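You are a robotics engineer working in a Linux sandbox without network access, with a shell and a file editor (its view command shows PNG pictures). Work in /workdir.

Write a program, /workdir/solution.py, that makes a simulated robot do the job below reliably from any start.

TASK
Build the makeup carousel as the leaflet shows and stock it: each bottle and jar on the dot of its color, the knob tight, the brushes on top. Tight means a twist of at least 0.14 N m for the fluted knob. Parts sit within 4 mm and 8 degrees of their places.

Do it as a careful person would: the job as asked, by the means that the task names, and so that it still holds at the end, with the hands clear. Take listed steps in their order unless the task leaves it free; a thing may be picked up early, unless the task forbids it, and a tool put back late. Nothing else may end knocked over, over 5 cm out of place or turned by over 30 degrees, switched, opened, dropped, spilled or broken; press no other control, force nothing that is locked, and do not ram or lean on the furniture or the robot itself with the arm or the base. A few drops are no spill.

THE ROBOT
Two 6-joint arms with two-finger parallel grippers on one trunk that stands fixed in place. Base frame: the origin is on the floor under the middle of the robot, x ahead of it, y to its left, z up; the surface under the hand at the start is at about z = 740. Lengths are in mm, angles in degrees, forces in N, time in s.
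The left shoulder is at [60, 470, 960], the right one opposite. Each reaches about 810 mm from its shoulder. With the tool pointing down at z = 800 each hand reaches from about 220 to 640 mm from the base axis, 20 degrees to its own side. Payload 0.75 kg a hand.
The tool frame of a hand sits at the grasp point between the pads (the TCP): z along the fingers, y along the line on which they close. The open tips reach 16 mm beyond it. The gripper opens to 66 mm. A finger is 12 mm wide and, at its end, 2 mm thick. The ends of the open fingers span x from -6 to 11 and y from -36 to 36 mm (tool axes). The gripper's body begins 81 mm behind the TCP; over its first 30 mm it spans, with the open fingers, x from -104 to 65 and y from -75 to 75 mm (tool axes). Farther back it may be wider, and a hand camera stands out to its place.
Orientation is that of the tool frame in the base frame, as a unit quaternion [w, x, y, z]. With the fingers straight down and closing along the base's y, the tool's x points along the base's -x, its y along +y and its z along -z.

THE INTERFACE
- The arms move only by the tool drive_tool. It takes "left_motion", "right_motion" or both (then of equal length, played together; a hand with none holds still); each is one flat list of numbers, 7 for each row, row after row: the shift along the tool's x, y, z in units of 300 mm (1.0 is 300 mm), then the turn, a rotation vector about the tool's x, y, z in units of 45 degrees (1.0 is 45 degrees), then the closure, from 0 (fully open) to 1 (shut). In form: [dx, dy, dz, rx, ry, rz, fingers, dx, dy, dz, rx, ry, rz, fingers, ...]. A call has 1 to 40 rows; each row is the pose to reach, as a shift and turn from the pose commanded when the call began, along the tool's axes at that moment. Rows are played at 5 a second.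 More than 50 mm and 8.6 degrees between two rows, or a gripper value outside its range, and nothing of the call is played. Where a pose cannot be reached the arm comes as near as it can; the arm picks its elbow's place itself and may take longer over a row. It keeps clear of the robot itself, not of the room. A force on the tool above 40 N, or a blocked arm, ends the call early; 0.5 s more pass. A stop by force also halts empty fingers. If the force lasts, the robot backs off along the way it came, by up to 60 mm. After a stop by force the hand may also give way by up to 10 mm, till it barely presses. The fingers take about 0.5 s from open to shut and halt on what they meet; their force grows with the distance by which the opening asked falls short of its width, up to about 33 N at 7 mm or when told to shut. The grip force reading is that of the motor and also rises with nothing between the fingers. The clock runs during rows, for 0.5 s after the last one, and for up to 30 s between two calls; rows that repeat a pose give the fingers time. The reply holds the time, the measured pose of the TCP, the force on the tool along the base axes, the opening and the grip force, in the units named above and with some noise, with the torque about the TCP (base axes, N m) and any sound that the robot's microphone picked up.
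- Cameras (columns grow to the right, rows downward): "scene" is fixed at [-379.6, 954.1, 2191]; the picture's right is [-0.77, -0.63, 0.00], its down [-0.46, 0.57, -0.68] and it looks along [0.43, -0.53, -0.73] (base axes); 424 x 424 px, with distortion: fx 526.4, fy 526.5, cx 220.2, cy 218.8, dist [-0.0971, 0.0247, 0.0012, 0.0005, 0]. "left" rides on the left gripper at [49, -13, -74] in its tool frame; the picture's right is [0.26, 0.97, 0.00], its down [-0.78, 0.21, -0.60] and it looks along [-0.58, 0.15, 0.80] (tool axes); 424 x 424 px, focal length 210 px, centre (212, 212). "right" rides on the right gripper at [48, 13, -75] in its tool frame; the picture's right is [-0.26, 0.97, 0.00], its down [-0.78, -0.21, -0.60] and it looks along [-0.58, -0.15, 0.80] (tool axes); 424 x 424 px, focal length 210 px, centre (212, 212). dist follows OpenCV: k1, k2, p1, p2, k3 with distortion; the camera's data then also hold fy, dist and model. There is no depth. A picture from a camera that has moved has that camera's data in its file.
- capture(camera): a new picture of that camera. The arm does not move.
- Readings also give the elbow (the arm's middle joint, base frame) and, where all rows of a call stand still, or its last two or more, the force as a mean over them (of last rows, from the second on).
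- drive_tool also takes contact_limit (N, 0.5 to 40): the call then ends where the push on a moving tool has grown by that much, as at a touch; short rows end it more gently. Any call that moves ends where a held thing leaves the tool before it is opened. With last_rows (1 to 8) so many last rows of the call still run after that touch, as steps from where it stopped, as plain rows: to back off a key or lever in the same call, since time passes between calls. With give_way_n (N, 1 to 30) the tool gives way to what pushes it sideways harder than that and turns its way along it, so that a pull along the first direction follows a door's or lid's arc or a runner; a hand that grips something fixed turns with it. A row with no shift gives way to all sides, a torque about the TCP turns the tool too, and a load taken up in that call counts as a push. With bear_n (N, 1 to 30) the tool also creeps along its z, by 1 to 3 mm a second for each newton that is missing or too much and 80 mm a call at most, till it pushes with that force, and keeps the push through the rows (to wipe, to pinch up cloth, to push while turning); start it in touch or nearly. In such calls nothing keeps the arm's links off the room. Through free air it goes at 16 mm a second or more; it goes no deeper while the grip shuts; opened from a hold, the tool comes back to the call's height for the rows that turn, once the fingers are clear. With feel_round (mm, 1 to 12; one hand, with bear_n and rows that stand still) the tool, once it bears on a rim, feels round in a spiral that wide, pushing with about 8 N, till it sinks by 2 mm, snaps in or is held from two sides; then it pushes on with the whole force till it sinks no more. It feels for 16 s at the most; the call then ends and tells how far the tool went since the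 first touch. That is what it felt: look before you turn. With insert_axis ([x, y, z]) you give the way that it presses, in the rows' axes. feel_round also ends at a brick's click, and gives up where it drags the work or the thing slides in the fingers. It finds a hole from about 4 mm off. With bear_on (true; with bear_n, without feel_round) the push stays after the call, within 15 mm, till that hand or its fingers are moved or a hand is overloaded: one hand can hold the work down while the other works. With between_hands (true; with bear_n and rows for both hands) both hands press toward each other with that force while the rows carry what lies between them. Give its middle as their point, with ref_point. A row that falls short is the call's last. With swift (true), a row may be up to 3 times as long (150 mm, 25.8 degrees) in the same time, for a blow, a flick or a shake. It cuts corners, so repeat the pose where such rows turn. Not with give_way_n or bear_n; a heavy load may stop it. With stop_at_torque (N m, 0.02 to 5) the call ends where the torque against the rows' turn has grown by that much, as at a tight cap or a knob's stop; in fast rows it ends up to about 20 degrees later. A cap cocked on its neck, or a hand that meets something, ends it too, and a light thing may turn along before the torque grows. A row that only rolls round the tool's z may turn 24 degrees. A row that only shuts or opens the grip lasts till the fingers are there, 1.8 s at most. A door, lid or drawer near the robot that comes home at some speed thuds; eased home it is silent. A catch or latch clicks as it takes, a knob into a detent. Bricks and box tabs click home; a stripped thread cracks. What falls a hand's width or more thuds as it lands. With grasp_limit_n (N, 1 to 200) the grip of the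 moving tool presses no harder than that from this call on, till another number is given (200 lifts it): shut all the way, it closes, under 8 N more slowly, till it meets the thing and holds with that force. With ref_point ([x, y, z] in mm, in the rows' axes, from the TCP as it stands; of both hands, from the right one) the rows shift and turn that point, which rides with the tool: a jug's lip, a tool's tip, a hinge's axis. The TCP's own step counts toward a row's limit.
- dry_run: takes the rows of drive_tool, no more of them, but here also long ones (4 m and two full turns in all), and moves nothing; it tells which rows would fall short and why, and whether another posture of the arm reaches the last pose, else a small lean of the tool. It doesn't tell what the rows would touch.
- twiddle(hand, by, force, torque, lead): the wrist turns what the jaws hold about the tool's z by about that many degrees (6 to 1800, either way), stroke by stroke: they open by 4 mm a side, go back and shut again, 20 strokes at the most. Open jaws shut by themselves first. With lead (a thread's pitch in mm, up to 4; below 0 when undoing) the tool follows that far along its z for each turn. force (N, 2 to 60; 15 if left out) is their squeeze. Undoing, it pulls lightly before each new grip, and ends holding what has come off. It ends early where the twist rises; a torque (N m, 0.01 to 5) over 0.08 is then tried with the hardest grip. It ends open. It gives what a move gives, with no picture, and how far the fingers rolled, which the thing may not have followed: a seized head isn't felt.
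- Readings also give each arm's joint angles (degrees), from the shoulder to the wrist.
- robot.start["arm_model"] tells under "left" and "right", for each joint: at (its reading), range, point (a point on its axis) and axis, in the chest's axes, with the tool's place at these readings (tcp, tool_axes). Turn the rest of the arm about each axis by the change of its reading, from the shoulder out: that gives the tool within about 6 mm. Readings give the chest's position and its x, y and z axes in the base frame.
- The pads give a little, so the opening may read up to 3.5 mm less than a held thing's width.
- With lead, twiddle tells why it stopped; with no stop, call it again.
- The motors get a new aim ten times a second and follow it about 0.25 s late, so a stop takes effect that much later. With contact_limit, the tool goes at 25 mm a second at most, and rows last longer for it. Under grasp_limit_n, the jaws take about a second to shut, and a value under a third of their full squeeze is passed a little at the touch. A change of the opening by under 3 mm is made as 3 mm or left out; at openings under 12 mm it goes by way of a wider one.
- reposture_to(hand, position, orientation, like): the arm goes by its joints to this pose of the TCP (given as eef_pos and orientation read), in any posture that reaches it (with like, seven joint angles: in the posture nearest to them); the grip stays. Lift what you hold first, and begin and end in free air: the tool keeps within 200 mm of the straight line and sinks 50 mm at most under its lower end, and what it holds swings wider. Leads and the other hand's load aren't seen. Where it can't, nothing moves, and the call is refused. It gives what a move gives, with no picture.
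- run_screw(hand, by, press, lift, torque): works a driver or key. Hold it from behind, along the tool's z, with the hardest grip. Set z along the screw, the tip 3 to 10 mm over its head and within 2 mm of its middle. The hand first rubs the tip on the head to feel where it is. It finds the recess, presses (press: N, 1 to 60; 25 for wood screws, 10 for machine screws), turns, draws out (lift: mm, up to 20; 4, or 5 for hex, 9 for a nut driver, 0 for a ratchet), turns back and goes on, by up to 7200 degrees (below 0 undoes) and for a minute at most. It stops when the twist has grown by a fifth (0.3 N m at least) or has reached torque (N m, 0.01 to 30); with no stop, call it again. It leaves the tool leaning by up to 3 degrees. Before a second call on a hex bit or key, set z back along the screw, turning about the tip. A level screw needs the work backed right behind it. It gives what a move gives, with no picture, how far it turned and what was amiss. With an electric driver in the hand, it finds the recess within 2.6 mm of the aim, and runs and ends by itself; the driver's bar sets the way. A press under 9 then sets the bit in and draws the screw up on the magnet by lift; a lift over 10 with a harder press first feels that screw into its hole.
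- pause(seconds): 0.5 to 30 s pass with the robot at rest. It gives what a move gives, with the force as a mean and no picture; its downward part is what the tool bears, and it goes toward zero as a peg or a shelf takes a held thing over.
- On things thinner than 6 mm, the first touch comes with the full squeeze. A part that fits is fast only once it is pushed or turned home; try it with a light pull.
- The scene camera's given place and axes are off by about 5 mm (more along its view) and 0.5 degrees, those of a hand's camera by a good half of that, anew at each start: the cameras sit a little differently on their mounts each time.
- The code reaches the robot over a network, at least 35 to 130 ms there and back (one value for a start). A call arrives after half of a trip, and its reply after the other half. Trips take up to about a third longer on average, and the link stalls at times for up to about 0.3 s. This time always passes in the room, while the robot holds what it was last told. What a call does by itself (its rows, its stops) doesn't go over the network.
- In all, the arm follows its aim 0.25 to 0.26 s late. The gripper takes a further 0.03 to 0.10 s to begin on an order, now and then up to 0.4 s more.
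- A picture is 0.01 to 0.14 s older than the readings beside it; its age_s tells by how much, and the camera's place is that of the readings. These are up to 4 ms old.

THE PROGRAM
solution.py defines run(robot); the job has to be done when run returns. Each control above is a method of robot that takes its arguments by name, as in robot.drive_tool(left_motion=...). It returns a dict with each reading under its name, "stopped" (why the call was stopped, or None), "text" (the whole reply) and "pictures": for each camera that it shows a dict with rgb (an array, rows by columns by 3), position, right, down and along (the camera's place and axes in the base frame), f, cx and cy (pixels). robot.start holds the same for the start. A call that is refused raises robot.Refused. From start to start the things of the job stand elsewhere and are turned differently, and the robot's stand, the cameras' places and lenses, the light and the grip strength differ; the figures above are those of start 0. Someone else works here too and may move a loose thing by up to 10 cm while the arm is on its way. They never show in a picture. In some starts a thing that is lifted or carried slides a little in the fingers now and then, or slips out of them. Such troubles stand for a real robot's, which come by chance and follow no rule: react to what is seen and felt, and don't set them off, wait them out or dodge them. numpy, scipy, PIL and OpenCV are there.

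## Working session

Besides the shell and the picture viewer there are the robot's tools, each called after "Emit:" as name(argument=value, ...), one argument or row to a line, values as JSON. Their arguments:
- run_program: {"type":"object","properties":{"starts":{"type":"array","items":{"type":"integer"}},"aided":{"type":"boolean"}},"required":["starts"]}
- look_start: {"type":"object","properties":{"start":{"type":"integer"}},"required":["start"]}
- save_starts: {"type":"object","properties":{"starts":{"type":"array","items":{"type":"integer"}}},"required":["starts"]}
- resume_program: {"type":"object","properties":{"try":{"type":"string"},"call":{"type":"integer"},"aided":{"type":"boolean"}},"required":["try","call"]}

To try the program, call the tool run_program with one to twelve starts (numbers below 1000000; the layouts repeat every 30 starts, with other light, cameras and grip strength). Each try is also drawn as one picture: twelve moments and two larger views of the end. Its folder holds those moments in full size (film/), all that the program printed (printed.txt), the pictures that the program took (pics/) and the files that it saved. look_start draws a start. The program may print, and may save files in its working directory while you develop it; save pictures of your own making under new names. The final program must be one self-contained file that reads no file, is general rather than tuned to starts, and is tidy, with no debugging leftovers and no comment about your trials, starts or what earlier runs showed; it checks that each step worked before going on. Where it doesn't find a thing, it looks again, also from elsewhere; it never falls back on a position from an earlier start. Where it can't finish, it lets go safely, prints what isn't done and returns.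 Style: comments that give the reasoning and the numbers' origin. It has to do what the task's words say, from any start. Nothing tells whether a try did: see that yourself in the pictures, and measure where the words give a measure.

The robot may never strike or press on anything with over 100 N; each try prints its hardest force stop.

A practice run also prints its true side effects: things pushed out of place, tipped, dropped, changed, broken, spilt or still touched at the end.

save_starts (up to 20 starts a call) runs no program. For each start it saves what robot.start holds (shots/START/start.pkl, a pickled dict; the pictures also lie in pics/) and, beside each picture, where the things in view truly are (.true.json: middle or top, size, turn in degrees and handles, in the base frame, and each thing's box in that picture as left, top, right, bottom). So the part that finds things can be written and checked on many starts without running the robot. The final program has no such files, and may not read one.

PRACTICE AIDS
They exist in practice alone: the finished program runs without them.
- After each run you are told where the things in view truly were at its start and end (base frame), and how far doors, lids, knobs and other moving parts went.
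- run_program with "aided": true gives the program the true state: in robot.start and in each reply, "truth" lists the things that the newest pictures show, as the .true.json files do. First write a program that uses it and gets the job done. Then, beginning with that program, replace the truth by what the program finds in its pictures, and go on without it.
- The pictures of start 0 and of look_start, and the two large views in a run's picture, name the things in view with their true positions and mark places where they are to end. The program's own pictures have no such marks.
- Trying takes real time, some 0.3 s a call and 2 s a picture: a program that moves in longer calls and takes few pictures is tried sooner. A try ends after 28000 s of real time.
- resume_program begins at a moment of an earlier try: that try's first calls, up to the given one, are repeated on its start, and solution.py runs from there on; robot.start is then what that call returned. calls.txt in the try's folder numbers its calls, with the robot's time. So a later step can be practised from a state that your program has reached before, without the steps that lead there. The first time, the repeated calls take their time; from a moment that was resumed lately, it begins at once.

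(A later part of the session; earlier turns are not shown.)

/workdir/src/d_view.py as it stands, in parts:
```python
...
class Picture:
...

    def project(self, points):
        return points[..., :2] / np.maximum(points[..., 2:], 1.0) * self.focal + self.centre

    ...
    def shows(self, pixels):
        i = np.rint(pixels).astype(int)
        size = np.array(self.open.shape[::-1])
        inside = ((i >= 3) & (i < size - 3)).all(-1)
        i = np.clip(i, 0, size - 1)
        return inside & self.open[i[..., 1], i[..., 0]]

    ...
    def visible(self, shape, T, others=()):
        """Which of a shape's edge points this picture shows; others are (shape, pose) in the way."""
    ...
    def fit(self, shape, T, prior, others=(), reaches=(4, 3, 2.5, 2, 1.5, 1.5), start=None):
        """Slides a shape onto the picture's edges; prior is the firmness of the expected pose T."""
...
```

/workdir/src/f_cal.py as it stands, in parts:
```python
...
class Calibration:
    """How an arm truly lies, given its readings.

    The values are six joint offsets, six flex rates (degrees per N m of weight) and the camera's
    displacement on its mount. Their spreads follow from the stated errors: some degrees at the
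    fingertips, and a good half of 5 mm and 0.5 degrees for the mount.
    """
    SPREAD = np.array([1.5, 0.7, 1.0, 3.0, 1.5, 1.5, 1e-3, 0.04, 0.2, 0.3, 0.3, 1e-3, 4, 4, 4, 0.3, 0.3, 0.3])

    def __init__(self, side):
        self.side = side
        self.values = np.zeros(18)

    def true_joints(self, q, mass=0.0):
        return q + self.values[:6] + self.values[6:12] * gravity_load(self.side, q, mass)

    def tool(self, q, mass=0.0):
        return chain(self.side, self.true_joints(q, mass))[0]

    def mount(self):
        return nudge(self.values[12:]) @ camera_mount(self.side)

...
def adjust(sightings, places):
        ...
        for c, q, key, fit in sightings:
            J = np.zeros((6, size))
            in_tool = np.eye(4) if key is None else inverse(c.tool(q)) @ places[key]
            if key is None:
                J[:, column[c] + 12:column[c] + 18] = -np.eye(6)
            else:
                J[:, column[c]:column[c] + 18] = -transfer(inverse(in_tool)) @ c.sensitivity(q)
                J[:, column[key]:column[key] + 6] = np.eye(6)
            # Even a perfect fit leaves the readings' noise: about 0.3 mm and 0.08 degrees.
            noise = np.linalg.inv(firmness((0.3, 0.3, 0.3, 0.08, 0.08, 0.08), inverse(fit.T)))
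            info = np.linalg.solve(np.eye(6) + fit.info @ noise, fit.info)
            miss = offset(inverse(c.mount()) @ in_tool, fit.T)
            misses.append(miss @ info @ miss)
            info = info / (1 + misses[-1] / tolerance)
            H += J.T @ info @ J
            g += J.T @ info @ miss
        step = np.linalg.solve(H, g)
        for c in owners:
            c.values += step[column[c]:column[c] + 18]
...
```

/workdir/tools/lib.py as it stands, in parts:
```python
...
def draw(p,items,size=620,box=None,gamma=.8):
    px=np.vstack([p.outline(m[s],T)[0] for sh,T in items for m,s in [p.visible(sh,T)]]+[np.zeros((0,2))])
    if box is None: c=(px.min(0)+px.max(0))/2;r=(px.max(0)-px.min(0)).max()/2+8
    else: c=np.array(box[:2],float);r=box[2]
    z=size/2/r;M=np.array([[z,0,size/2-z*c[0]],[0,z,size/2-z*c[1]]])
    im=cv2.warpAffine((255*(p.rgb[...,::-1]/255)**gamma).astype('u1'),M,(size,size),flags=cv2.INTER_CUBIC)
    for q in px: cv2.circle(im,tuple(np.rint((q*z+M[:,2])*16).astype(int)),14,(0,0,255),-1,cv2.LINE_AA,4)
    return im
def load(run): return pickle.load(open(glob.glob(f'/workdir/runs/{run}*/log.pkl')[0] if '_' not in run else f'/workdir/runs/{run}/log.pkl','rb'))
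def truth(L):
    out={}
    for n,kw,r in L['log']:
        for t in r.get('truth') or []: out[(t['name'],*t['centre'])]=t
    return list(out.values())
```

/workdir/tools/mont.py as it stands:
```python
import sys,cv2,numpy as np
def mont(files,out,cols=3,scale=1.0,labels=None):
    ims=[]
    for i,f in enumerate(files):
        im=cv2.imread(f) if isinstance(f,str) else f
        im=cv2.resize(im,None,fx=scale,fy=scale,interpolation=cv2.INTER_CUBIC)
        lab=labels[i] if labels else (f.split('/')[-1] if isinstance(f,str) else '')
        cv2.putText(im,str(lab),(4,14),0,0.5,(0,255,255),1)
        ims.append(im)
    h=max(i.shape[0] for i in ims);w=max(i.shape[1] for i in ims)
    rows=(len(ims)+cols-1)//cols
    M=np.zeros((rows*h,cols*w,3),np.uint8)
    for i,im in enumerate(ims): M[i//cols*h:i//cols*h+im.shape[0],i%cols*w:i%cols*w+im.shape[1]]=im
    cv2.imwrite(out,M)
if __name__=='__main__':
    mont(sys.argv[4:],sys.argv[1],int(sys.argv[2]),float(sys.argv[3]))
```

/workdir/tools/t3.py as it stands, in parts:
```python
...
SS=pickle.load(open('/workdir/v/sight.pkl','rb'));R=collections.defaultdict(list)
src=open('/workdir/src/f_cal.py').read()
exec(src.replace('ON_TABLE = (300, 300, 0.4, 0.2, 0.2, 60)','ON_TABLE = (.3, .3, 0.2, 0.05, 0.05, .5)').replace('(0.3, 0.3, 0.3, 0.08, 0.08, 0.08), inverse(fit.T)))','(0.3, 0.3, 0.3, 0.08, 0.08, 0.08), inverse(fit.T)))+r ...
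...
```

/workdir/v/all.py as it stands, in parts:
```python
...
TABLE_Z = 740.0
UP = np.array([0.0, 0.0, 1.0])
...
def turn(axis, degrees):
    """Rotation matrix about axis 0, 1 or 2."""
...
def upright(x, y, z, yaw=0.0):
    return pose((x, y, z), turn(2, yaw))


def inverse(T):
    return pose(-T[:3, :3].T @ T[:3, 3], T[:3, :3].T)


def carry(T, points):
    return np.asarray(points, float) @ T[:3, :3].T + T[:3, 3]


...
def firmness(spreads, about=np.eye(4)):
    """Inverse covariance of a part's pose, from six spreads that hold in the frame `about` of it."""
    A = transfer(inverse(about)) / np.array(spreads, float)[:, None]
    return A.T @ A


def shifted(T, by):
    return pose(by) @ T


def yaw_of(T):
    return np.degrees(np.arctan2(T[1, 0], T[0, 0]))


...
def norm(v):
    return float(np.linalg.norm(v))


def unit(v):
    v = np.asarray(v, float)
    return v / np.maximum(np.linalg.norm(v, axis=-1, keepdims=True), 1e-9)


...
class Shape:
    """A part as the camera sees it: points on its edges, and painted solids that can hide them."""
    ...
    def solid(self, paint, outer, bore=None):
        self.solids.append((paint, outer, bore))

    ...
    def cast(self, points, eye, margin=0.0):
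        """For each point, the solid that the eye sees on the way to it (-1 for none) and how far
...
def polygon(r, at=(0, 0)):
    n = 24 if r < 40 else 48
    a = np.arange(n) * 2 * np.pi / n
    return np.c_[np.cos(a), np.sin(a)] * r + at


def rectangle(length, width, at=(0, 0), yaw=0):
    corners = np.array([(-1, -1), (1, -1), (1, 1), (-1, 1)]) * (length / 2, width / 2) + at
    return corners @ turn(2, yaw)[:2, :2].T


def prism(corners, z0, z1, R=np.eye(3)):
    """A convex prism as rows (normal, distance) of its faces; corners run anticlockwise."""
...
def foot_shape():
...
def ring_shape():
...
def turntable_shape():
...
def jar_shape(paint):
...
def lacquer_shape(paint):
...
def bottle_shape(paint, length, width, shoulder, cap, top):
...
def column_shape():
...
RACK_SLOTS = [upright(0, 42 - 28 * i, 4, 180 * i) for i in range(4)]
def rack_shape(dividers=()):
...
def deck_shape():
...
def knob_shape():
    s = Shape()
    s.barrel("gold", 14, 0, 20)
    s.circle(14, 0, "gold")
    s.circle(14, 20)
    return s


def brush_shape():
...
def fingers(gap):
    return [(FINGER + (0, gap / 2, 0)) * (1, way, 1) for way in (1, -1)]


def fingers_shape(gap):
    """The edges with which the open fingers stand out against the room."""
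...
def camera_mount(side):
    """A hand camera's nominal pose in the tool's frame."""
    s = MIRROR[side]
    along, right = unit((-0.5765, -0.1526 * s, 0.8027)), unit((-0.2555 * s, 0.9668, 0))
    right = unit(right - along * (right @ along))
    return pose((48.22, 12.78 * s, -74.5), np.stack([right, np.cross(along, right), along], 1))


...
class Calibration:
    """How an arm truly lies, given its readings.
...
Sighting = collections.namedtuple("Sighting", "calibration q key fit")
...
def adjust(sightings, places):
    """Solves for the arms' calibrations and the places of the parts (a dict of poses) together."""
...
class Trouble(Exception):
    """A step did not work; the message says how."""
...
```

View /workdir/v/a.png

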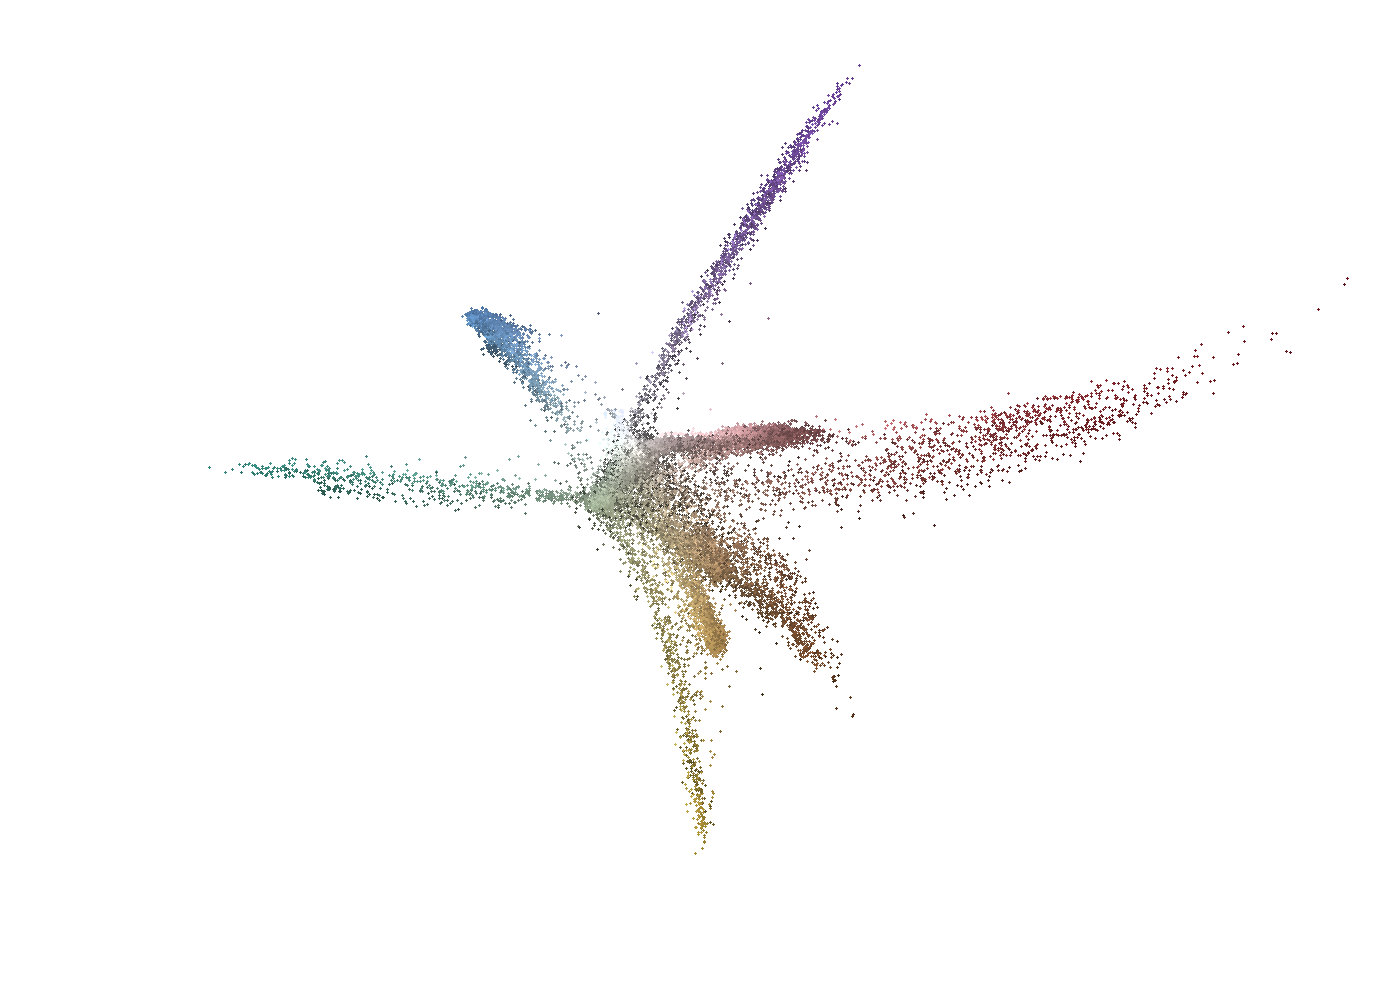

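```bash
cd /workdir; python3 - <<'E'
s=open('src/d_view.py').read()
a=s.index('# ----');b=s.index('    def project(')
s='''

# ------------------------------------------------------------------------------ pictures

FAINTEST_EDGE = 4.0   # grey levels a pixel: about twice what the grain makes
EDGE_NOISE = 0.8      # px; neighbouring points err together, so more than one point's scatter

# Each paint's log(R/G), log(B/G) and log brightness, less those of the table top, which takes
# out a camera's cast and exposure.
GREY = np.array([0.09, 0.11])
PAINTS = {"table": (0, 0, -0.05), "white": (0.09, 0.11, 0.1), "steel": (0.09, 0.12, 0.1), "black": (0.09, 0.08, -1.2),
          "gold": (0.29, -0.33, -0.1), "pink": (0.37, 0.16, 0), "rack": (0.17, 0.14, -0.2),
          "red": (0.95, 0.12, -0.6), "purple": (0.37, 0.68, -0.45), "yellow": (0.21, -0.6, -0.4),
          "teal": (-0.52, 0.04, -0.55), "blue": (-0.25, 0.41, -0.15), "tan": (0.27, -0.145, -0.1),
          "brown": (0.43, -0.23, -0.7), "bristle": (0.38, -0.08, -0.4)}

# A fitted pose, its inverse covariance, the share of the visible outline that lies on edges,
# and the share of the outline that is visible.
Fit = collections.namedtuple("Fit", "T info match visible")


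def tint(rgb):
    logs = np.log(np.asarray(rgb, np.float32) + 4)
    return np.stack([logs[..., 0] - logs[..., 1], logs[..., 2] - logs[..., 1], logs.mean(-1)], -1)


def likeness(tints, paint):
    """From 0 to 1, how well tints (relative to the table's) go with a paint."""
    ideal = np.array(PAINTS[paint], np.float32)
    off = tints - ideal
    if paint == "black":
        return np.clip((-0.5 - tints[..., 2]) / 0.4, 0, 1) * (np.abs(off[..., :2]).max(-1) < 0.25)
    # Gloss, shade and blur change a paint's saturation and brightness much more than its hue.
    depth = norm(ideal[:2] - GREY)
    x, y = unit(ideal[:2] - GREY) if depth > 0.05 else (1, 0)
    miss = (((off[..., 0] * x + off[..., 1] * y) / (0.04 + 0.45 * depth ** 1.5)) ** 2
            + ((off[..., 1] * x - off[..., 0] * y) / (0.04 + 0.07 * depth)) ** 2 + (off[..., 2] / 0.6) ** 2)
    return 1 / (1 + (miss / 2) ** 2)


class Picture:
    """One picture of a hand camera, with the arm's calibration and its joint readings then."""

    def __init__(self, data, calibration, q):
        self.calibration, self.q = calibration, q
        self.rgb = np.asarray(data["rgb"], np.float32)
        self.focal = data["f"]
        # The given centre counts from the picture's corner, arrays from the first pixel's middle.
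        self.centre = np.array([data["cx"], data["cy"]]) - 0.5
        self.smooth = cv2.GaussianBlur(self.rgb, (0, 0), 0.6)
        self.soft = cv2.GaussianBlur(self.rgb, (0, 0), 1.0)
        self.open = np.ones(self.rgb.shape[:2], bool)

    @property
    def camera(self):
        return self.calibration.tool(self.q) @ self.calibration.mount()

    @functools.cached_property
    def slopes(self):
        return np.stack([cv2.Sobel(self.soft, -1, 1, 0), cv2.Sobel(self.soft, -1, 0, 1)], -1) / 8

    @functools.cached_property
    def tints(self):
        tints = tint(self.soft)
        red, blue = tints[..., 0], tints[..., 1]
        green = self.open & (np.abs(red + blue + 0.25) < 0.12) & (np.abs(red - blue - 0.08) < 0.32)
        return tints - (np.median(tints[green], 0) if green.sum() > 500 else np.float32((-0.04, -0.2, 4.85)))

    def cover_fingers(self, gap):
        covered = np.zeros(self.open.shape, np.uint8)
        covered[-40:] = 1   # the gripper's rail
        for corners in fingers(gap):
            pixels = self.project(carry(inverse(self.calibration.mount()), corners))
            cv2.fillConvexPoly(covered, cv2.convexHull(np.rint(pixels).astype(np.int32)), 1)
        self.open = cv2.dilate(covered, np.ones((5, 5), np.uint8)) == 0

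'''+s[b:]
open('src/d_view.py','w').write(s.rstrip()+'\n')
s=open('src/f_cal.py').read()
s=s.replace('1e-3, 4, 4, 4, 0.3','1e-3, 4, 3, 5, 0.3')
s=s.replace('''            # Even a perfect fit leaves the readings' noise: about 0.3 mm and 0.08 degrees.
            noise = np.linalg.inv(firmness((0.3, 0.3, 0.3, 0.08, 0.08, 0.08), inverse(fit.T)))
''','''            # Even a perfect fit leaves the readings' noise, about 0.3 mm and 0.08 degrees, and
            # blur falsifies a part's size, and with it its distance and lean, a little.
            noise = np.linalg.inv(firmness((0.3, 0.3, 0.3, 0.08, 0.08, 0.08), inverse(fit.T)))
            if key is not None:
                ray = np.r_[0.015 * inverse(fit.T)[:3, 3], 0, 0, 0]
                noise += np.outer(ray, ray) + np.diag([0, 0, 0, 0.3, 0.3, 0])
''')
open('src/f_cal.py','w').write(s)
E
cat > src/h_find.py <<'E'


# ------------------------------------------------------------------------ finding things

class Kind:
    """A sort of part. It looks the same after a turn by its period; 0 means that it is round."""

    def __init__(self, name, shape, radius, height, period=0, proxy=None):
        self.name, self.shape, self.radius, self.height, self.period = name, shape, radius, height, period
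        self.proxy = proxy or shape   # what its colours are looked for with

    @functools.cache
    def pattern(self, slant):
        """Points on the part and on the table round it, with their paints and weights, for an eye
        that lies toward +x, slant degrees from straight above. They hold for any turn of the part."""
        R = turn(1, slant)
        middle = UP * self.height / 2
        eye = middle + R[:, 2] * 420
        half = 1.25 * np.hypot(self.radius, self.height / 2 * R[0, 2]) + 8
        u, v = np.meshgrid(*[np.linspace(-half, half, 41)] * 2)
        rays = middle + np.outer(u, R[:, 0]) + np.outer(v, R[:, 1]) - eye
        ground = eye - rays * (eye[2] / rays[:, 2:])
        names = np.array([str(paint) for paint, _, _ in self.proxy.solids] + ["table"])
        casts = [self.proxy.cast(ground @ turn(2, yaw), eye @ turn(2, yaw)) for yaw in (0, 30, 60, 90)]
        seen = np.array([names[which] for which, _ in casts])
        paints = np.where((seen == seen[0]).all(0), seen[0], "None")
        away = cv2.distanceTransform((seen == "table").all(0).reshape(u.shape).astype(np.uint8), cv2.DIST_L2, 3)
        away = away.ravel() * half / 20
        paints[(paints == "table") & ((away < 3) | (away > 8 + half / 20))] = "None"
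        points = ground + casts[0][1][:, None] * (eye - ground)
        groups = {p: np.flatnonzero(paints == p) for p in sorted(set(paints) - {"None"})}
        shares = {p: np.sqrt(len(i)) for p, i in groups.items() if p != "table"}
        shares["table"] = 0.4 * sum(shares.values())
        pattern = []
        for paint, i in groups.items():
            share = shares[paint] / sum(shares.values())
            i = i[np.random.RandomState(0).permutation(len(i))[:int(4 + 60 * share)]]
            pattern.append((paint, points[i], share))
        return pattern

    def colour_score(self, picture, spots, thinning=1):
        """For each spot on the table: how much the picture looks as if the part stood there
        (0 to 1), and how much that view counts."""
        camera = picture.camera
        back = inverse(camera)
        feet = np.c_[spots, np.full(len(spots), TABLE_Z)]
        to_eye = camera[:3, 3] - feet - UP * self.height / 2
        distance = np.linalg.norm(to_eye, axis=1)
        slants = 10 * np.rint(np.degrees(np.arccos(to_eye[:, 2] / distance)) / 10).astype(int)
        middles = carry(back, feet + UP * self.height / 2)
        in_view = (middles[:, 2] > 30) & (np.abs(middles[:, :2]).max(1) < middles[:, 2] + self.radius)
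        score, cover = np.zeros((2, len(spots)))
        for slant in np.unique(slants[in_view & (slants <= 60)]):
            i = np.flatnonzero(in_view & (slants == slant))
            toward = unit(to_eye[i] * (1, 1, 0))
            axes = np.stack([toward, np.cross(UP, toward), toward * 0 + UP], 1) @ camera[:3, :3]
            for paint, points, share in self.pattern(int(slant)):
                pixels = picture.project(carry(back, feet[i])[:, None] + points[::thinning] @ axes)
                shown = picture.shows(pixels)
                u, v = np.moveaxis(np.rint(pixels).astype(int) * shown[..., None], -1, 0)
                score[i] += share * (likeness(picture.tints[v, u], paint) * shown).mean(1)
                cover[i] += share * shown.mean(1)
        return score / np.maximum(cover, 1e-6), np.clip(2 * cover - 1, 0, 1) * np.minimum(350 / distance, 1.5) ** 2

    def likely_spots(self, pictures, around=(455, 20), span=(305, 700), count=1):
        """The spots on the table where the pictures together best show the part: (score, spot)."""
        def agreement(spots, thinning):
            scores, weights = np.moveaxis([self.colour_score(p, spots, thinning) for p in pictures], 1, 0)
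            return (scores * weights).sum(0) / (weights.sum(0) + 0.03 * len(pictures))

        def grid(middle, half, step):
            x, y = np.meshgrid(*(m + np.arange(-(h // step), h // step + 1) * step for m, h in zip(middle, half)))
            return np.c_[x.ravel(), y.ravel()]

        step = 4 + self.radius // 4
        spots = grid(around, span, step)
        rough, found = agreement(spots, 4), []
        for _ in range(count):
            spot = spots[rough.argmax()]
            rough[np.linalg.norm(spots - spot, axis=1) < 2 * self.radius] = -1
            near = grid(spot, (step, step), step / 5)
            scores = agreement(near, 1)
            found.append((scores.max(), near[scores.argmax()]))
        return found


def rack_proxy():
    s = Shape()
    s.solid("pink", prism(polygon(40), 30, 80))
    s.solid(None, prism(rectangle(104, 116), 0, 20))
    s.solid(None, prism(polygon(55), 0, 1))
    return s


FOOT = Kind("foot", foot_shape(), 75, 52)
RING = Kind("glide ring", ring_shape(), 28, 12)
TURNTABLE = Kind("turntable", turntable_shape(), 113, 38, 360)
JARS = [Kind(p + " jar", jar_shape(p), 20.4, 40) for p in ("yellow", "teal")]
LACQUERS = [Kind(p + " lacquer", lacquer_shape(p), 15, 74) for p in ("purple", "red")]
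PERFUME = Kind("perfume", bottle_shape("blue", 46, 24, 55, "gold", 79), 26, 79, 180)
FOUNDATIONS = [Kind(p + " foundation", bottle_shape(p, 27.6, 27.6, 59.4, "black", 83), 20, 83, 90)
               for p in ("tan", "brown")]
COLUMN = Kind("column", column_shape(), 24, 122, 90)
RACK = Kind("rack", rack_shape(RACK_SLOTS), 70, 104, 180, rack_proxy())
DECK = Kind("deck", deck_shape(), 70, 20, 90)
KNOB = Kind("knob", knob_shape(), 14, 20)
BRUSH = Kind("brush", brush_shape(), 17.4, 71)
KIT = [FOOT, RING, TURNTABLE, *JARS, *LACQUERS, PERFUME, *FOUNDATIONS, COLUMN, RACK, DECK, KNOB] + [BRUSH] * 4
E
cd tools; sed -i '/^def load/i def survey_pictures(L):\n    cal={s:Calibration(s) for s in SHOULDER};P=[];S0=[]\n    for side in cal:\n        S=[s for s in L["shots"] if s[0]==side];d=dict(S[0][3]["pictures"][side]);d["rgb"]=np.mean([s[3]["pictures"][side]["rgb"] for s in S],0)\n        f=Picture(d,None,None).fit(fingers_shape(S[0][2]),inverse(camera_mount(side)),firmness(Calibration.SPREAD[12:]),reaches=(24,16,10,6,4,3,2,1.5,1.5))\n        S0.append(Sighting(cal[side],S[0][1],None,f))\n    adjust(S0,{})\n    for side,q,gap,r in L["shots"]:\n        p=Picture(r["pictures"][side],cal[side],q);p.cover_fingers(gap);P.append(p)\n    return cal,P,S0' lib.py
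cat > t5.py <<'E'
from lib import *
def true_places(L):
    tr=truth(L);by=collections.defaultdict(list)
    for t in tr: by[t['name']].append(upright(*t['centre'][:2],740,t['yaw']))
    W={FOOT:by['carousel foot'][0],RING:by['glide ring'][0],TURNTABLE:by['big turntable'][0],DECK:by['top deck'][0],COLUMN:by['grooved column'][0],PERFUME:by['perfume bottle'][0]}
    W.update(zip(JARS[::-1],by['balm jar']));W.update(zip(LACQUERS[::-1],by['nail lacquer']));W.update(zip(FOUNDATIONS,by['foundation bottle']))
    W[RACK]=upright(*np.mean([T[:2,3] for T in by['divider']],0),740,yaw_of(by['divider'][0]));return W
if __name__=='__main__':
  for n in (0,8,17):
    L=load(f'010_start{n}');W=true_places(L);cal,P,S0=survey_pictures(L);t0=time.time()
    for k in W:
        o=[]
        for p in P:
            (s,xy),=k.likely_spots([p]);o.append((s,norm(xy-W[k][:2,3])))
        o=np.array(o);g=o[:,1]<55
        print(f'{k.name:17s} good',np.sort(o[g,0])[::-1],'bad',np.sort(o[~g,0])[::-1][:4])
    print(time.time()-t0)
E
python3 t5.py
```

```text
foot              good [0.8  0.79 0.77 0.76 0.76 0.74 0.74 0.68 0.67 0.58 0.5 ] bad [0.71 0.6  0.42 0.35]
glide ring        good [0.93 0.92 0.89 0.86 0.78 0.75] bad [0.86 0.85 0.82 0.78]
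turntable         good [0.9  0.88 0.85 0.85 0.85 0.84 0.75] bad [0.72 0.71 0.67 0.62]
deck              good [0.88 0.87 0.84 0.83 0.8  0.76 0.68 0.52] bad [0.76 0.68 0.61 0.32]
column            good [0.94 0.94 0.92 0.9 ] bad [0.89 0.8  0.79 0.78]
perfume           good [0.84 0.68] bad [0.64 0.61 0.57 0.55]
teal jar          good [0.89 0.88 0.85 0.84 0.82 0.8  0.76] bad [0.73 0.73 0.71 0.7 ]
yellow jar        good [0.86 0.84 0.74] bad [0.74 0.73 0.73 0.7 ]
red lacquer       good [0.8  0.72 0.6  0.53] bad [0.51 0.48 0.47 0.46]
purple lacquer    good [0.77 0.74 0.68] bad [0.51 0.5  0.46 0.45]
tan foundation    good [0.87 0.82 0.79 0.77 0.68] bad [0.56 0.54 0.52 0.48]
brown foundation  good [0.8  0.71 0.65] bad [0.62 0.61 0.55 0.55]
rack              good [0.74] bad [0.92 0.91 0.89 0.86]
3.4029273986816406
foot              good [0.79 0.76 0.76 0.74 0.71 0.7  0.69 0.67 0.58] bad [0.59 0.43 0.4  0.39]
glide ring        good [0.93 0.9  0.89 0.87 0.83 0.82] bad [0.84 0.83 0.79 0.77]
turntable         good [0.87 0.82 0.8  0.79 0.78 0.74 0.66] bad [0.68 0.66 0.58 0.53]
deck              good [0.9  0.86 0.85 0.84 0.82 0.8  0.51 0.38] bad [0.84 0.6  0.56 0.35]
column            good [0.88 0.87 0.82 0.82] bad [0.9  0.88 0.8  0.8 ]
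perfume           good [0.84 0.79 0.77 0.76 0.73 0.72 0.7  0.52] bad [0.72 0.63 0.58 0.48]
teal jar          good [0.88 0.81 0.79 0.79 0.78 0.75] bad [0.9  0.75 0.68 0.67]
yellow jar        good [0.9  0.83 0.81 0.79 0.75] bad [0.75 0.74 0.69 0.69]
red lacquer       good [0.81 0.78 0.76 0.7  0.7  0.66 0.6  0.59] bad [0.54 0.52 0.52 0.47]
purple lacquer    good [0.86 0.8  0.79 0.73 0.73 0.72 0.67 0.67 0.65 0.64 0.64 0.61 0.59] bad [0.51 0.42 0.39 0.33]
tan foundation    good [0.86 0.82 0.81 0.81 0.81 0.79 0.79 0.72] bad [0.72 0.53 0.52 0.51]
brown foundation  good [0.8  0.78 0.78 0.77 0.76 0.67 0.63] bad [0.69 0.58 0.57 0.56]
rack              good [0.68 0.45] bad [0.89 0.88 0.88 0.87]
2.778850793838501
foot              good [0.79 0.79 0.77 0.74 0.73 0.72 0.69 0.66 0.57] bad [0.46 0.42 0.4  0.36]
glide ring        good [0.86 0.86 0.83 0.73 0.73] bad [0.8  0.79 0.78 0.78]
turntable         good [0.83 0.78 0.76 0.71 0.68 0.63] bad [0.73 0.67 0.67 0.64]
deck              good [0.89 0.84 0.83 0.83 0.83 0.79 0.74 0.6 ] bad [0.71 0.68 0.58 0.5 ]
column            good [0.77] bad [0.91 0.9  0.84 0.83]
perfume           good [0.81 0.79 0.78 0.77 0.76 0.75] bad [0.64 0.62 0.61 0.57]
teal jar          good [0.9  0.85 0.79 0.55] bad [0.71 0.68 0.67 0.66]
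yellow jar        good [0.68] bad [0.9  0.79 0.71 0.68]
red lacquer       good [0.77 0.68 0.67 0.67 0.64 0.56 0.56] bad [0.52 0.52 0.5  0.48]
purple lacquer    good [0.84 0.79 0.78 0.77 0.74 0.72 0.62] bad [0.52 0.5  0.5  0.49]
tan foundation    good [0.84 0.83 0.81 0.7  0.62 0.61] bad [0.78 0.67 0.57 0.5 ]
brown foundation  good [0.8  0.76 0.69 0.67 0.62] bad [0.65 0.61 0.55 0.52]
rack              good [0.88 0.79 0.78 0.73] bad [0.93 0.92 0.91 0.9 ]
2.8318898677825928
```

```bash
cd /workdir; python3 - <<'E'
s=open('src/h_find.py').read()
s=s.replace('''                score[i] += share * (likeness(picture.tints[v, u], paint) * shown).mean(1)
                cover[i] += share * shown.mean(1)
        return score / np.maximum(cover, 1e-6), np.clip''','''                # A geometric mean over the paints, so that each of them has to be there.
                alike = ((likeness(picture.tints[v, u], paint) * shown).sum(1) + 0.03) / (shown.sum(1) + 0.1)
                score[i] += share * np.log(np.maximum(alike, 0.01))
                cover[i] += share * shown.mean(1)
        return np.exp(score) * (cover > 0), np.clip''')
s=s.replace('''    s.solid(None, prism(polygon(55), 0, 1))
''','''    s.solid(None, prism(polygon(66), 0, 104), prism(polygon(50), -1, 105)) if 0 else None
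''') if 0 else s
s+='''

# ----------------------------------------------------------------------------- the survey

LANDMARKS = [FOOT, TURNTABLE, DECK, PERFUME, *LACQUERS, FOUNDATIONS[0]]   # none is like anything else


def finger_sighting(pictures, gap):
    """Where the camera sits on its mount. The fingers are all that stays sharp in a mean picture."""
    first = pictures[0]
    mean = Picture(dict(first.data, rgb=np.mean([p.rgb for p in pictures], 0)), first.calibration, first.q)
    fit = mean.fit(fingers_shape(gap), inverse(camera_mount(first.calibration.side)),
                   firmness(Calibration.SPREAD[12:]), reaches=(24, 16, 10, 6, 4, 3, 2, 1.5, 1.5))
    if fit.match < 0.7:
        raise Trouble("a hand camera does not show its fingers where they should be")
    return Sighting(first.calibration, first.q, None, fit)


def colour_sightings(pictures):
    """Rough bearings of the landmarks, picture by picture, for a first calibration."""
    sightings, places = [], {}
    for kind in LANDMARKS:
        found = [(*kind.likely_spots([p])[0], p) for p in pictures]
        scores, spots = np.array([f[0] for f in found]), np.array([f[1] for f in found])
        # Uncalibrated views of one thing lie up to some 60 mm apart.
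        friends = (np.linalg.norm(spots[:, None] - spots, axis=2) < 60) & (scores > 0.5)
        group = np.flatnonzero(friends[(friends @ scores ** 4).argmax()])
        if len(group) < 2:
            continue
        places[kind] = upright(*spots[group].mean(0), TABLE_Z)
        for i in group:
            p = found[i][2]
            T = inverse(p.camera) @ upright(*spots[i], TABLE_Z)
            ray = unit(inverse(T)[:3, 3])
            info = np.zeros((6, 6))
            info[:3, :3] = (np.eye(3) - 0.99 * np.outer(ray, ray)) / 4.0 ** 2
            sightings.append(Sighting(p.calibration, p.q, kind, Fit(T, info, 1.0, 1.0)))
    return sightings, places


def stock_take(pictures, kinds, taken=()):
    """Where the given parts stand: (kind, spot, score), the surest first. No two share a spot,
    nor does one lie on a (spot, radius) that is taken."""
    wanted, taken, found = collections.Counter(kinds), list(taken), []
    offers = [(score, spot, kind) for kind in wanted
              for score, spot in kind.likely_spots(pictures, count=wanted[kind] + 3)]
    # Big flat things go first, since any small thing of their colour fits somewhere on them.
    for score, spot, kind in sorted(offers, key=lambda o: -o[0] - 0.3 * (o[2] in (FOOT, TURNTABLE, DECK))):
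        if score > 0.3 and wanted[kind] and all(norm(spot - at) > 0.8 * (kind.radius + r) for at, r in taken):
            wanted[kind] -= 1
            taken.append((spot, kind.radius))
            found.append((kind, spot, score))
    return found
'''
open('src/h_find.py','w').write(s)
s=open('src/d_view.py').read()
s=s.replace("self.calibration, self.q = calibration, q","self.data, self.calibration, self.q = data, calibration, q")
open('src/d_view.py','w').write(s)
E
cd tools; cat > t6.py <<'E'
from t5 import *
for n in (0,1,2,3,8,17):
    L=load(f'010_start{n}');W=true_places(L);cal,P,S0=survey_pictures(L);t0=time.time()
    S,pl=colour_sightings(P);m=adjust(S0+S,pl);print(n,len(S),np.median(m).round(1),(m>15).sum(),[c.values[:6] for c in cal.values()])
    F=stock_take(P,KIT)
    print('  ',[(k.name,round(float(s),2),np.round(xy-W[k][:2,3] if k in W else xy).astype(int).tolist()) for k,xy,s in F],len(F),round(time.time()-t0,1))
    if n in(0,8):
        for k in dict.fromkeys(KIT): print('     ',k.name,[round(float(s),2) for s,_ in k.likely_spots(P,count=6)])
E
python3 t6.py
```

```text
0 39 0.8 3 [array([ 1.55,  0.24,  0.04, -3.04,  0.15, -2.61]), array([-0.01, -0.07, -0.1 ,  3.34, -1.18,  1.56])]
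   [('turntable', 0.77, [-9, 2]), ('deck', 0.73, [1, 12]), ('foot', 0.61, [-4, 9]), ('column', 0.81, [-3, 6]), ('glide ring', 0.79, [-2, 8]), ('teal jar', 0.76, [-4, 8]), ('tan foundation', 0.67, [0, 4]), ('knob', 0.64, [375, -7]), ('yellow jar', 0.63, [6, 11]), ('brush', 0.62, [252, 84]), ('rack', 0.61, [-11, 20]), ('brush', 0.6, [423, 420]), ('brown foundation', 0.57, [2, 7]), ('perfume', 0.56, [5, 7]), ('purple lacquer', 0.55, [2, 8]), ('brush', 0.53, [314, 398]), ('red lacquer', 0.53, [4, 7]), ('brush', 0.52, [250, 265])] 18 5.8
      foot [0.61, 0.18, 0.16, 0.18, 0.16, 0.18]
      glide ring [0.79, 0.62, 0.6, 0.6, 0.57, 0.51]
      turntable [0.77, 0.47, 0.46, 0.22, 0.25, 0.2]
      yellow jar [0.63, 0.46, 0.42, 0.4, 0.41, 0.42]
      teal jar [0.76, 0.43, 0.38, 0.39, 0.4, 0.37]
      purple lacquer [0.55, 0.17, 0.15, 0.16, 0.15, 0.15]
      red lacquer [0.53, 0.18, 0.2, 0.18, 0.19, 0.18]
      perfume [0.56, 0.17, 0.17, 0.15, 0.14, 0.14]
      tan foundation [0.67, 0.4, 0.24, 0.22, 0.25, 0.21]
      brown foundation [0.57, 0.48, 0.2, 0.19, 0.2, 0.18]
      column [0.81, 0.58, 0.52, 0.58, 0.52, 0.53]
      rack [0.68, 0.61, 0.27, 0.18, 0.18, 0.15]
      deck [0.73, 0.5, 0.22, 0.15, 0.18, 0.13]
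      knob [0.64, 0.59, 0.61, 0.64, 0.59, 0.61]
      brush [0.6, 0.62, 0.52, 0.53, 0.23, 0.16]
1 45 0.6 5 [array([ 0.62, -0.02,  0.19,  1.17,  1.69, -1.96]), array([ 0.86,  0.15, -0.12,  1.29, -1.65, -3.14])]
   [('deck', 0.77, [-3, 2]), ('turntable', 0.7, [-6, 0]), ('foot', 0.61, [-3, -1]), ('yellow jar', 0.76, [0, 0]), ('glide ring', 0.73, [-3, 0]), ('column', 0.71, [-4, 3]), ('perfume', 0.7, [0, 2]), ('brush', 0.65, [241, 126]), ('rack', 0.62, [-5, 6]), ('tan foundation', 0.62, [0, -3]), ('red lacquer', 0.6, [-2, 1]), ('knob', 0.59, [260, 54]), ('purple lacquer', 0.57, [3, 1]), ('teal jar', 0.55, [-3, -4]), ('brush', 0.5, [225, 478]), ('brown foundation', 0.47, [3, -5]), ('brush', 0.46, [271, 335]), ('brush', 0.45, [223, 618])] 18 5.2
2 50 0.7 2 [array([-0.33, -0.14,  0.48,  1.  , -1.07,  1.73]), array([ 2.07,  0.57,  0.33, -2.98, -2.77, -1.98])]
   [('deck', 0.76, [-13, 5]), ('turntable', 0.74, [-3, -7]), ('foot', 0.58, [-7, 4]), ('glide ring', 0.8, [-2, 0]), ('yellow jar', 0.77, [0, 7]), ('column', 0.74, [-1, 4]), ('teal jar', 0.73, [-7, 3]), ('tan foundation', 0.72, [2, 2]), ('knob', 0.69, [384, -197]), ('purple lacquer', 0.68, [0, 3]), ('rack', 0.66, [-6, 4]), ('red lacquer', 0.63, [-2, 2]), ('brush', 0.61, [289, 148]), ('brown foundation', 0.6, [-1, 1]), ('perfume', 0.6, [-2, 9]), ('brush', 0.58, [490, 225]), ('brush', 0.57, [308, 414]), ('brush', 0.54, [397, 201])] 18 5.3
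3 50 0.5 3 [array([-0.62, -0.34, -0.06,  1.52,  2.  , -3.49]), array([ 1.11, -0.05,  0.28, -2.09,  0.22, -1.63])]
   [('deck', 0.76, [-9, 3]), ('turntable', 0.74, [-3, 4]), ('foot', 0.62, [-3, 1]), ('teal jar', 0.77, [-7, 1]), ('tan foundation', 0.72, [-5, 0]), ('perfume', 0.71, [-3, 1]), ('purple lacquer', 0.71, [-4, 1]), ('brown foundation', 0.67, [-5, -1]), ('red lacquer', 0.67, [-4, 2]), ('brush', 0.67, [223, 105]), ('brush', 0.65, [386, 447]), ('brush', 0.64, [445, 462]), ('yellow jar', 0.62, [-6, 1]), ('glide ring', 0.61, [-8, -1]), ('rack', 0.61, [-12, -6]), ('column', 0.58, [378, -111]), ('brush', 0.49, [306, 449])] 17 5.5
8 59 0.5 2 [array([ 0.79, -0.26, -0.15, -2.92,  0.93,  4.14]), array([-0.2 ,  0.31, -0.1 ,  1.08, -1.23,  1.99])]
   [('deck', 0.77, [-1, 0]), ('turntable', 0.72, [-4, -1]), ('foot', 0.57, [-2, 0]), ('glide ring', 0.8, [1, -1]), ('yellow jar', 0.75, [3, 0]), ('column', 0.74, [-1, -1]), ('teal jar', 0.74, [2, 2]), ('tan foundation', 0.72, [1, 1]), ('purple lacquer', 0.69, [-1, 0]), ('brown foundation', 0.69, [3, 2]), ('perfume', 0.68, [2, 1]), ('red lacquer', 0.68, [0, 0]), ('knob', 0.67, [357, -14]), ('brush', 0.59, [401, 225]), ('brush', 0.59, [364, 297]), ('rack', 0.57, [-3, -11]), ('brush', 0.54, [383, 422]), ('brush', 0.44, [391, 569])] 18 5.8
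      foot [0.57, 0.19, 0.18, 0.17, 0.17, 0.15]
      glide ring [0.8, 0.62, 0.55, 0.58, 0.55, 0.52]
      turntable [0.72, 0.27, 0.28, 0.22, 0.31, 0.23]
      yellow jar [0.75, 0.44, 0.39, 0.36, 0.36, 0.38]
      teal jar [0.74, 0.43, 0.4, 0.4, 0.36, 0.34]
      purple lacquer [0.69, 0.14, 0.28, 0.15, 0.22, 0.14]
      red lacquer [0.68, 0.18, 0.19, 0.17, 0.17, 0.18]
      perfume [0.68, 0.16, 0.16, 0.15, 0.14, 0.14]
      tan foundation [0.72, 0.46, 0.21, 0.2, 0.17, 0.17]
      brown foundation [0.69, 0.49, 0.22, 0.21, 0.17, 0.13]
      column [0.74, 0.52, 0.58, 0.54, 0.56, 0.49]
      rack [0.67, 0.57, 0.23, 0.17, 0.14, 0.12]
      deck [0.77, 0.46, 0.2, 0.12, 0.11, 0.07]
      knob [0.67, 0.57, 0.58, 0.57, 0.56, 0.57]
      brush [0.59, 0.54, 0.59, 0.44, 0.2, 0.16]
17 46 0.7 3 [array([-1.1 , -0.28,  0.18,  3.08,  1.14,  0.98]), array([ 0.13,  0.2 ,  0.23, -0.37,  0.15, -0.26])]
   [('deck', 0.76, [-3, 1]), ('turntable', 0.68, [0, 3]), ('foot', 0.57, [2, -1]), ('glide ring', 0.71, [-3, 2]), ('perfume', 0.7, [-1, 2]), ('purple lacquer', 0.7, [-2, 0]), ('brush', 0.67, [388, 305]), ('teal jar', 0.65, [-3, 1]), ('rack', 0.65, [-4, 3]), ('brush', 0.62, [522, 199]), ('brown foundation', 0.61, [-4, 0]), ('knob', 0.61, [252, 149]), ('tan foundation', 0.6, [-4, 2]), ('column', 0.6, [4, 0]), ('red lacquer', 0.56, [-2, 2]), ('brush', 0.54, [212, 378]), ('yellow jar', 0.5, [0, 0]), ('brush', 0.44, [228, 649])] 18 5.6
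```

```bash
cd /workdir/tools; cat > t7.py <<'E'
from t5 import *
L=load(f'010_start3');W=true_places(L);cal,P,S0=survey_pictures(L)
S,pl=colour_sightings(P);m=adjust(S0+S,pl)
print(COLUMN.likely_spots(P,count=6));ims=[]
for p in P:
    s,w=COLUMN.colour_score(p,np.array([[205.,250]]));print(s,w,end='|')
    if w[0]>0 or len(ims)<0: ims.append(draw(p,[(COLUMN.shape,inverse(p.camera)@shifted(W[COLUMN],(-4,3,0)))],size=300))
mont([(p.rgb[...,::-1]).astype('u1') for p in P[:9]]+ims,'/workdir/v/a.png',5,.9)
E
python3 t7.py
```

```text
[(np.float64(0.5322279460074343), array([425., 182.])), (np.float64(0.579426671760437), array([587., 136.])), (np.float64(0.5373343166710094), array([201., 252.])), (np.float64(0.5247678007248918), array([469., 250.])), (np.float64(0.45955960376727867), array([765., -40.])), (np.float64(0.5497609210202958), array([339., 240.]))]
[0.] [0.]|[0.] [0.]|[0.] [0.]|[0.66] [0.]|[0.] [0.]|[0.] [0.]|[0.79] [0.97]|[0.] [0.]|[0.] [0.]|[0.] [0.]|[0.] [0.]|[0.] [0.]|[0.56] [0.16]|[0.] [0.]|[0.] [0.]|[0.] [0.]|[0.6] [0.56]|[0.47] [0.09]|
```

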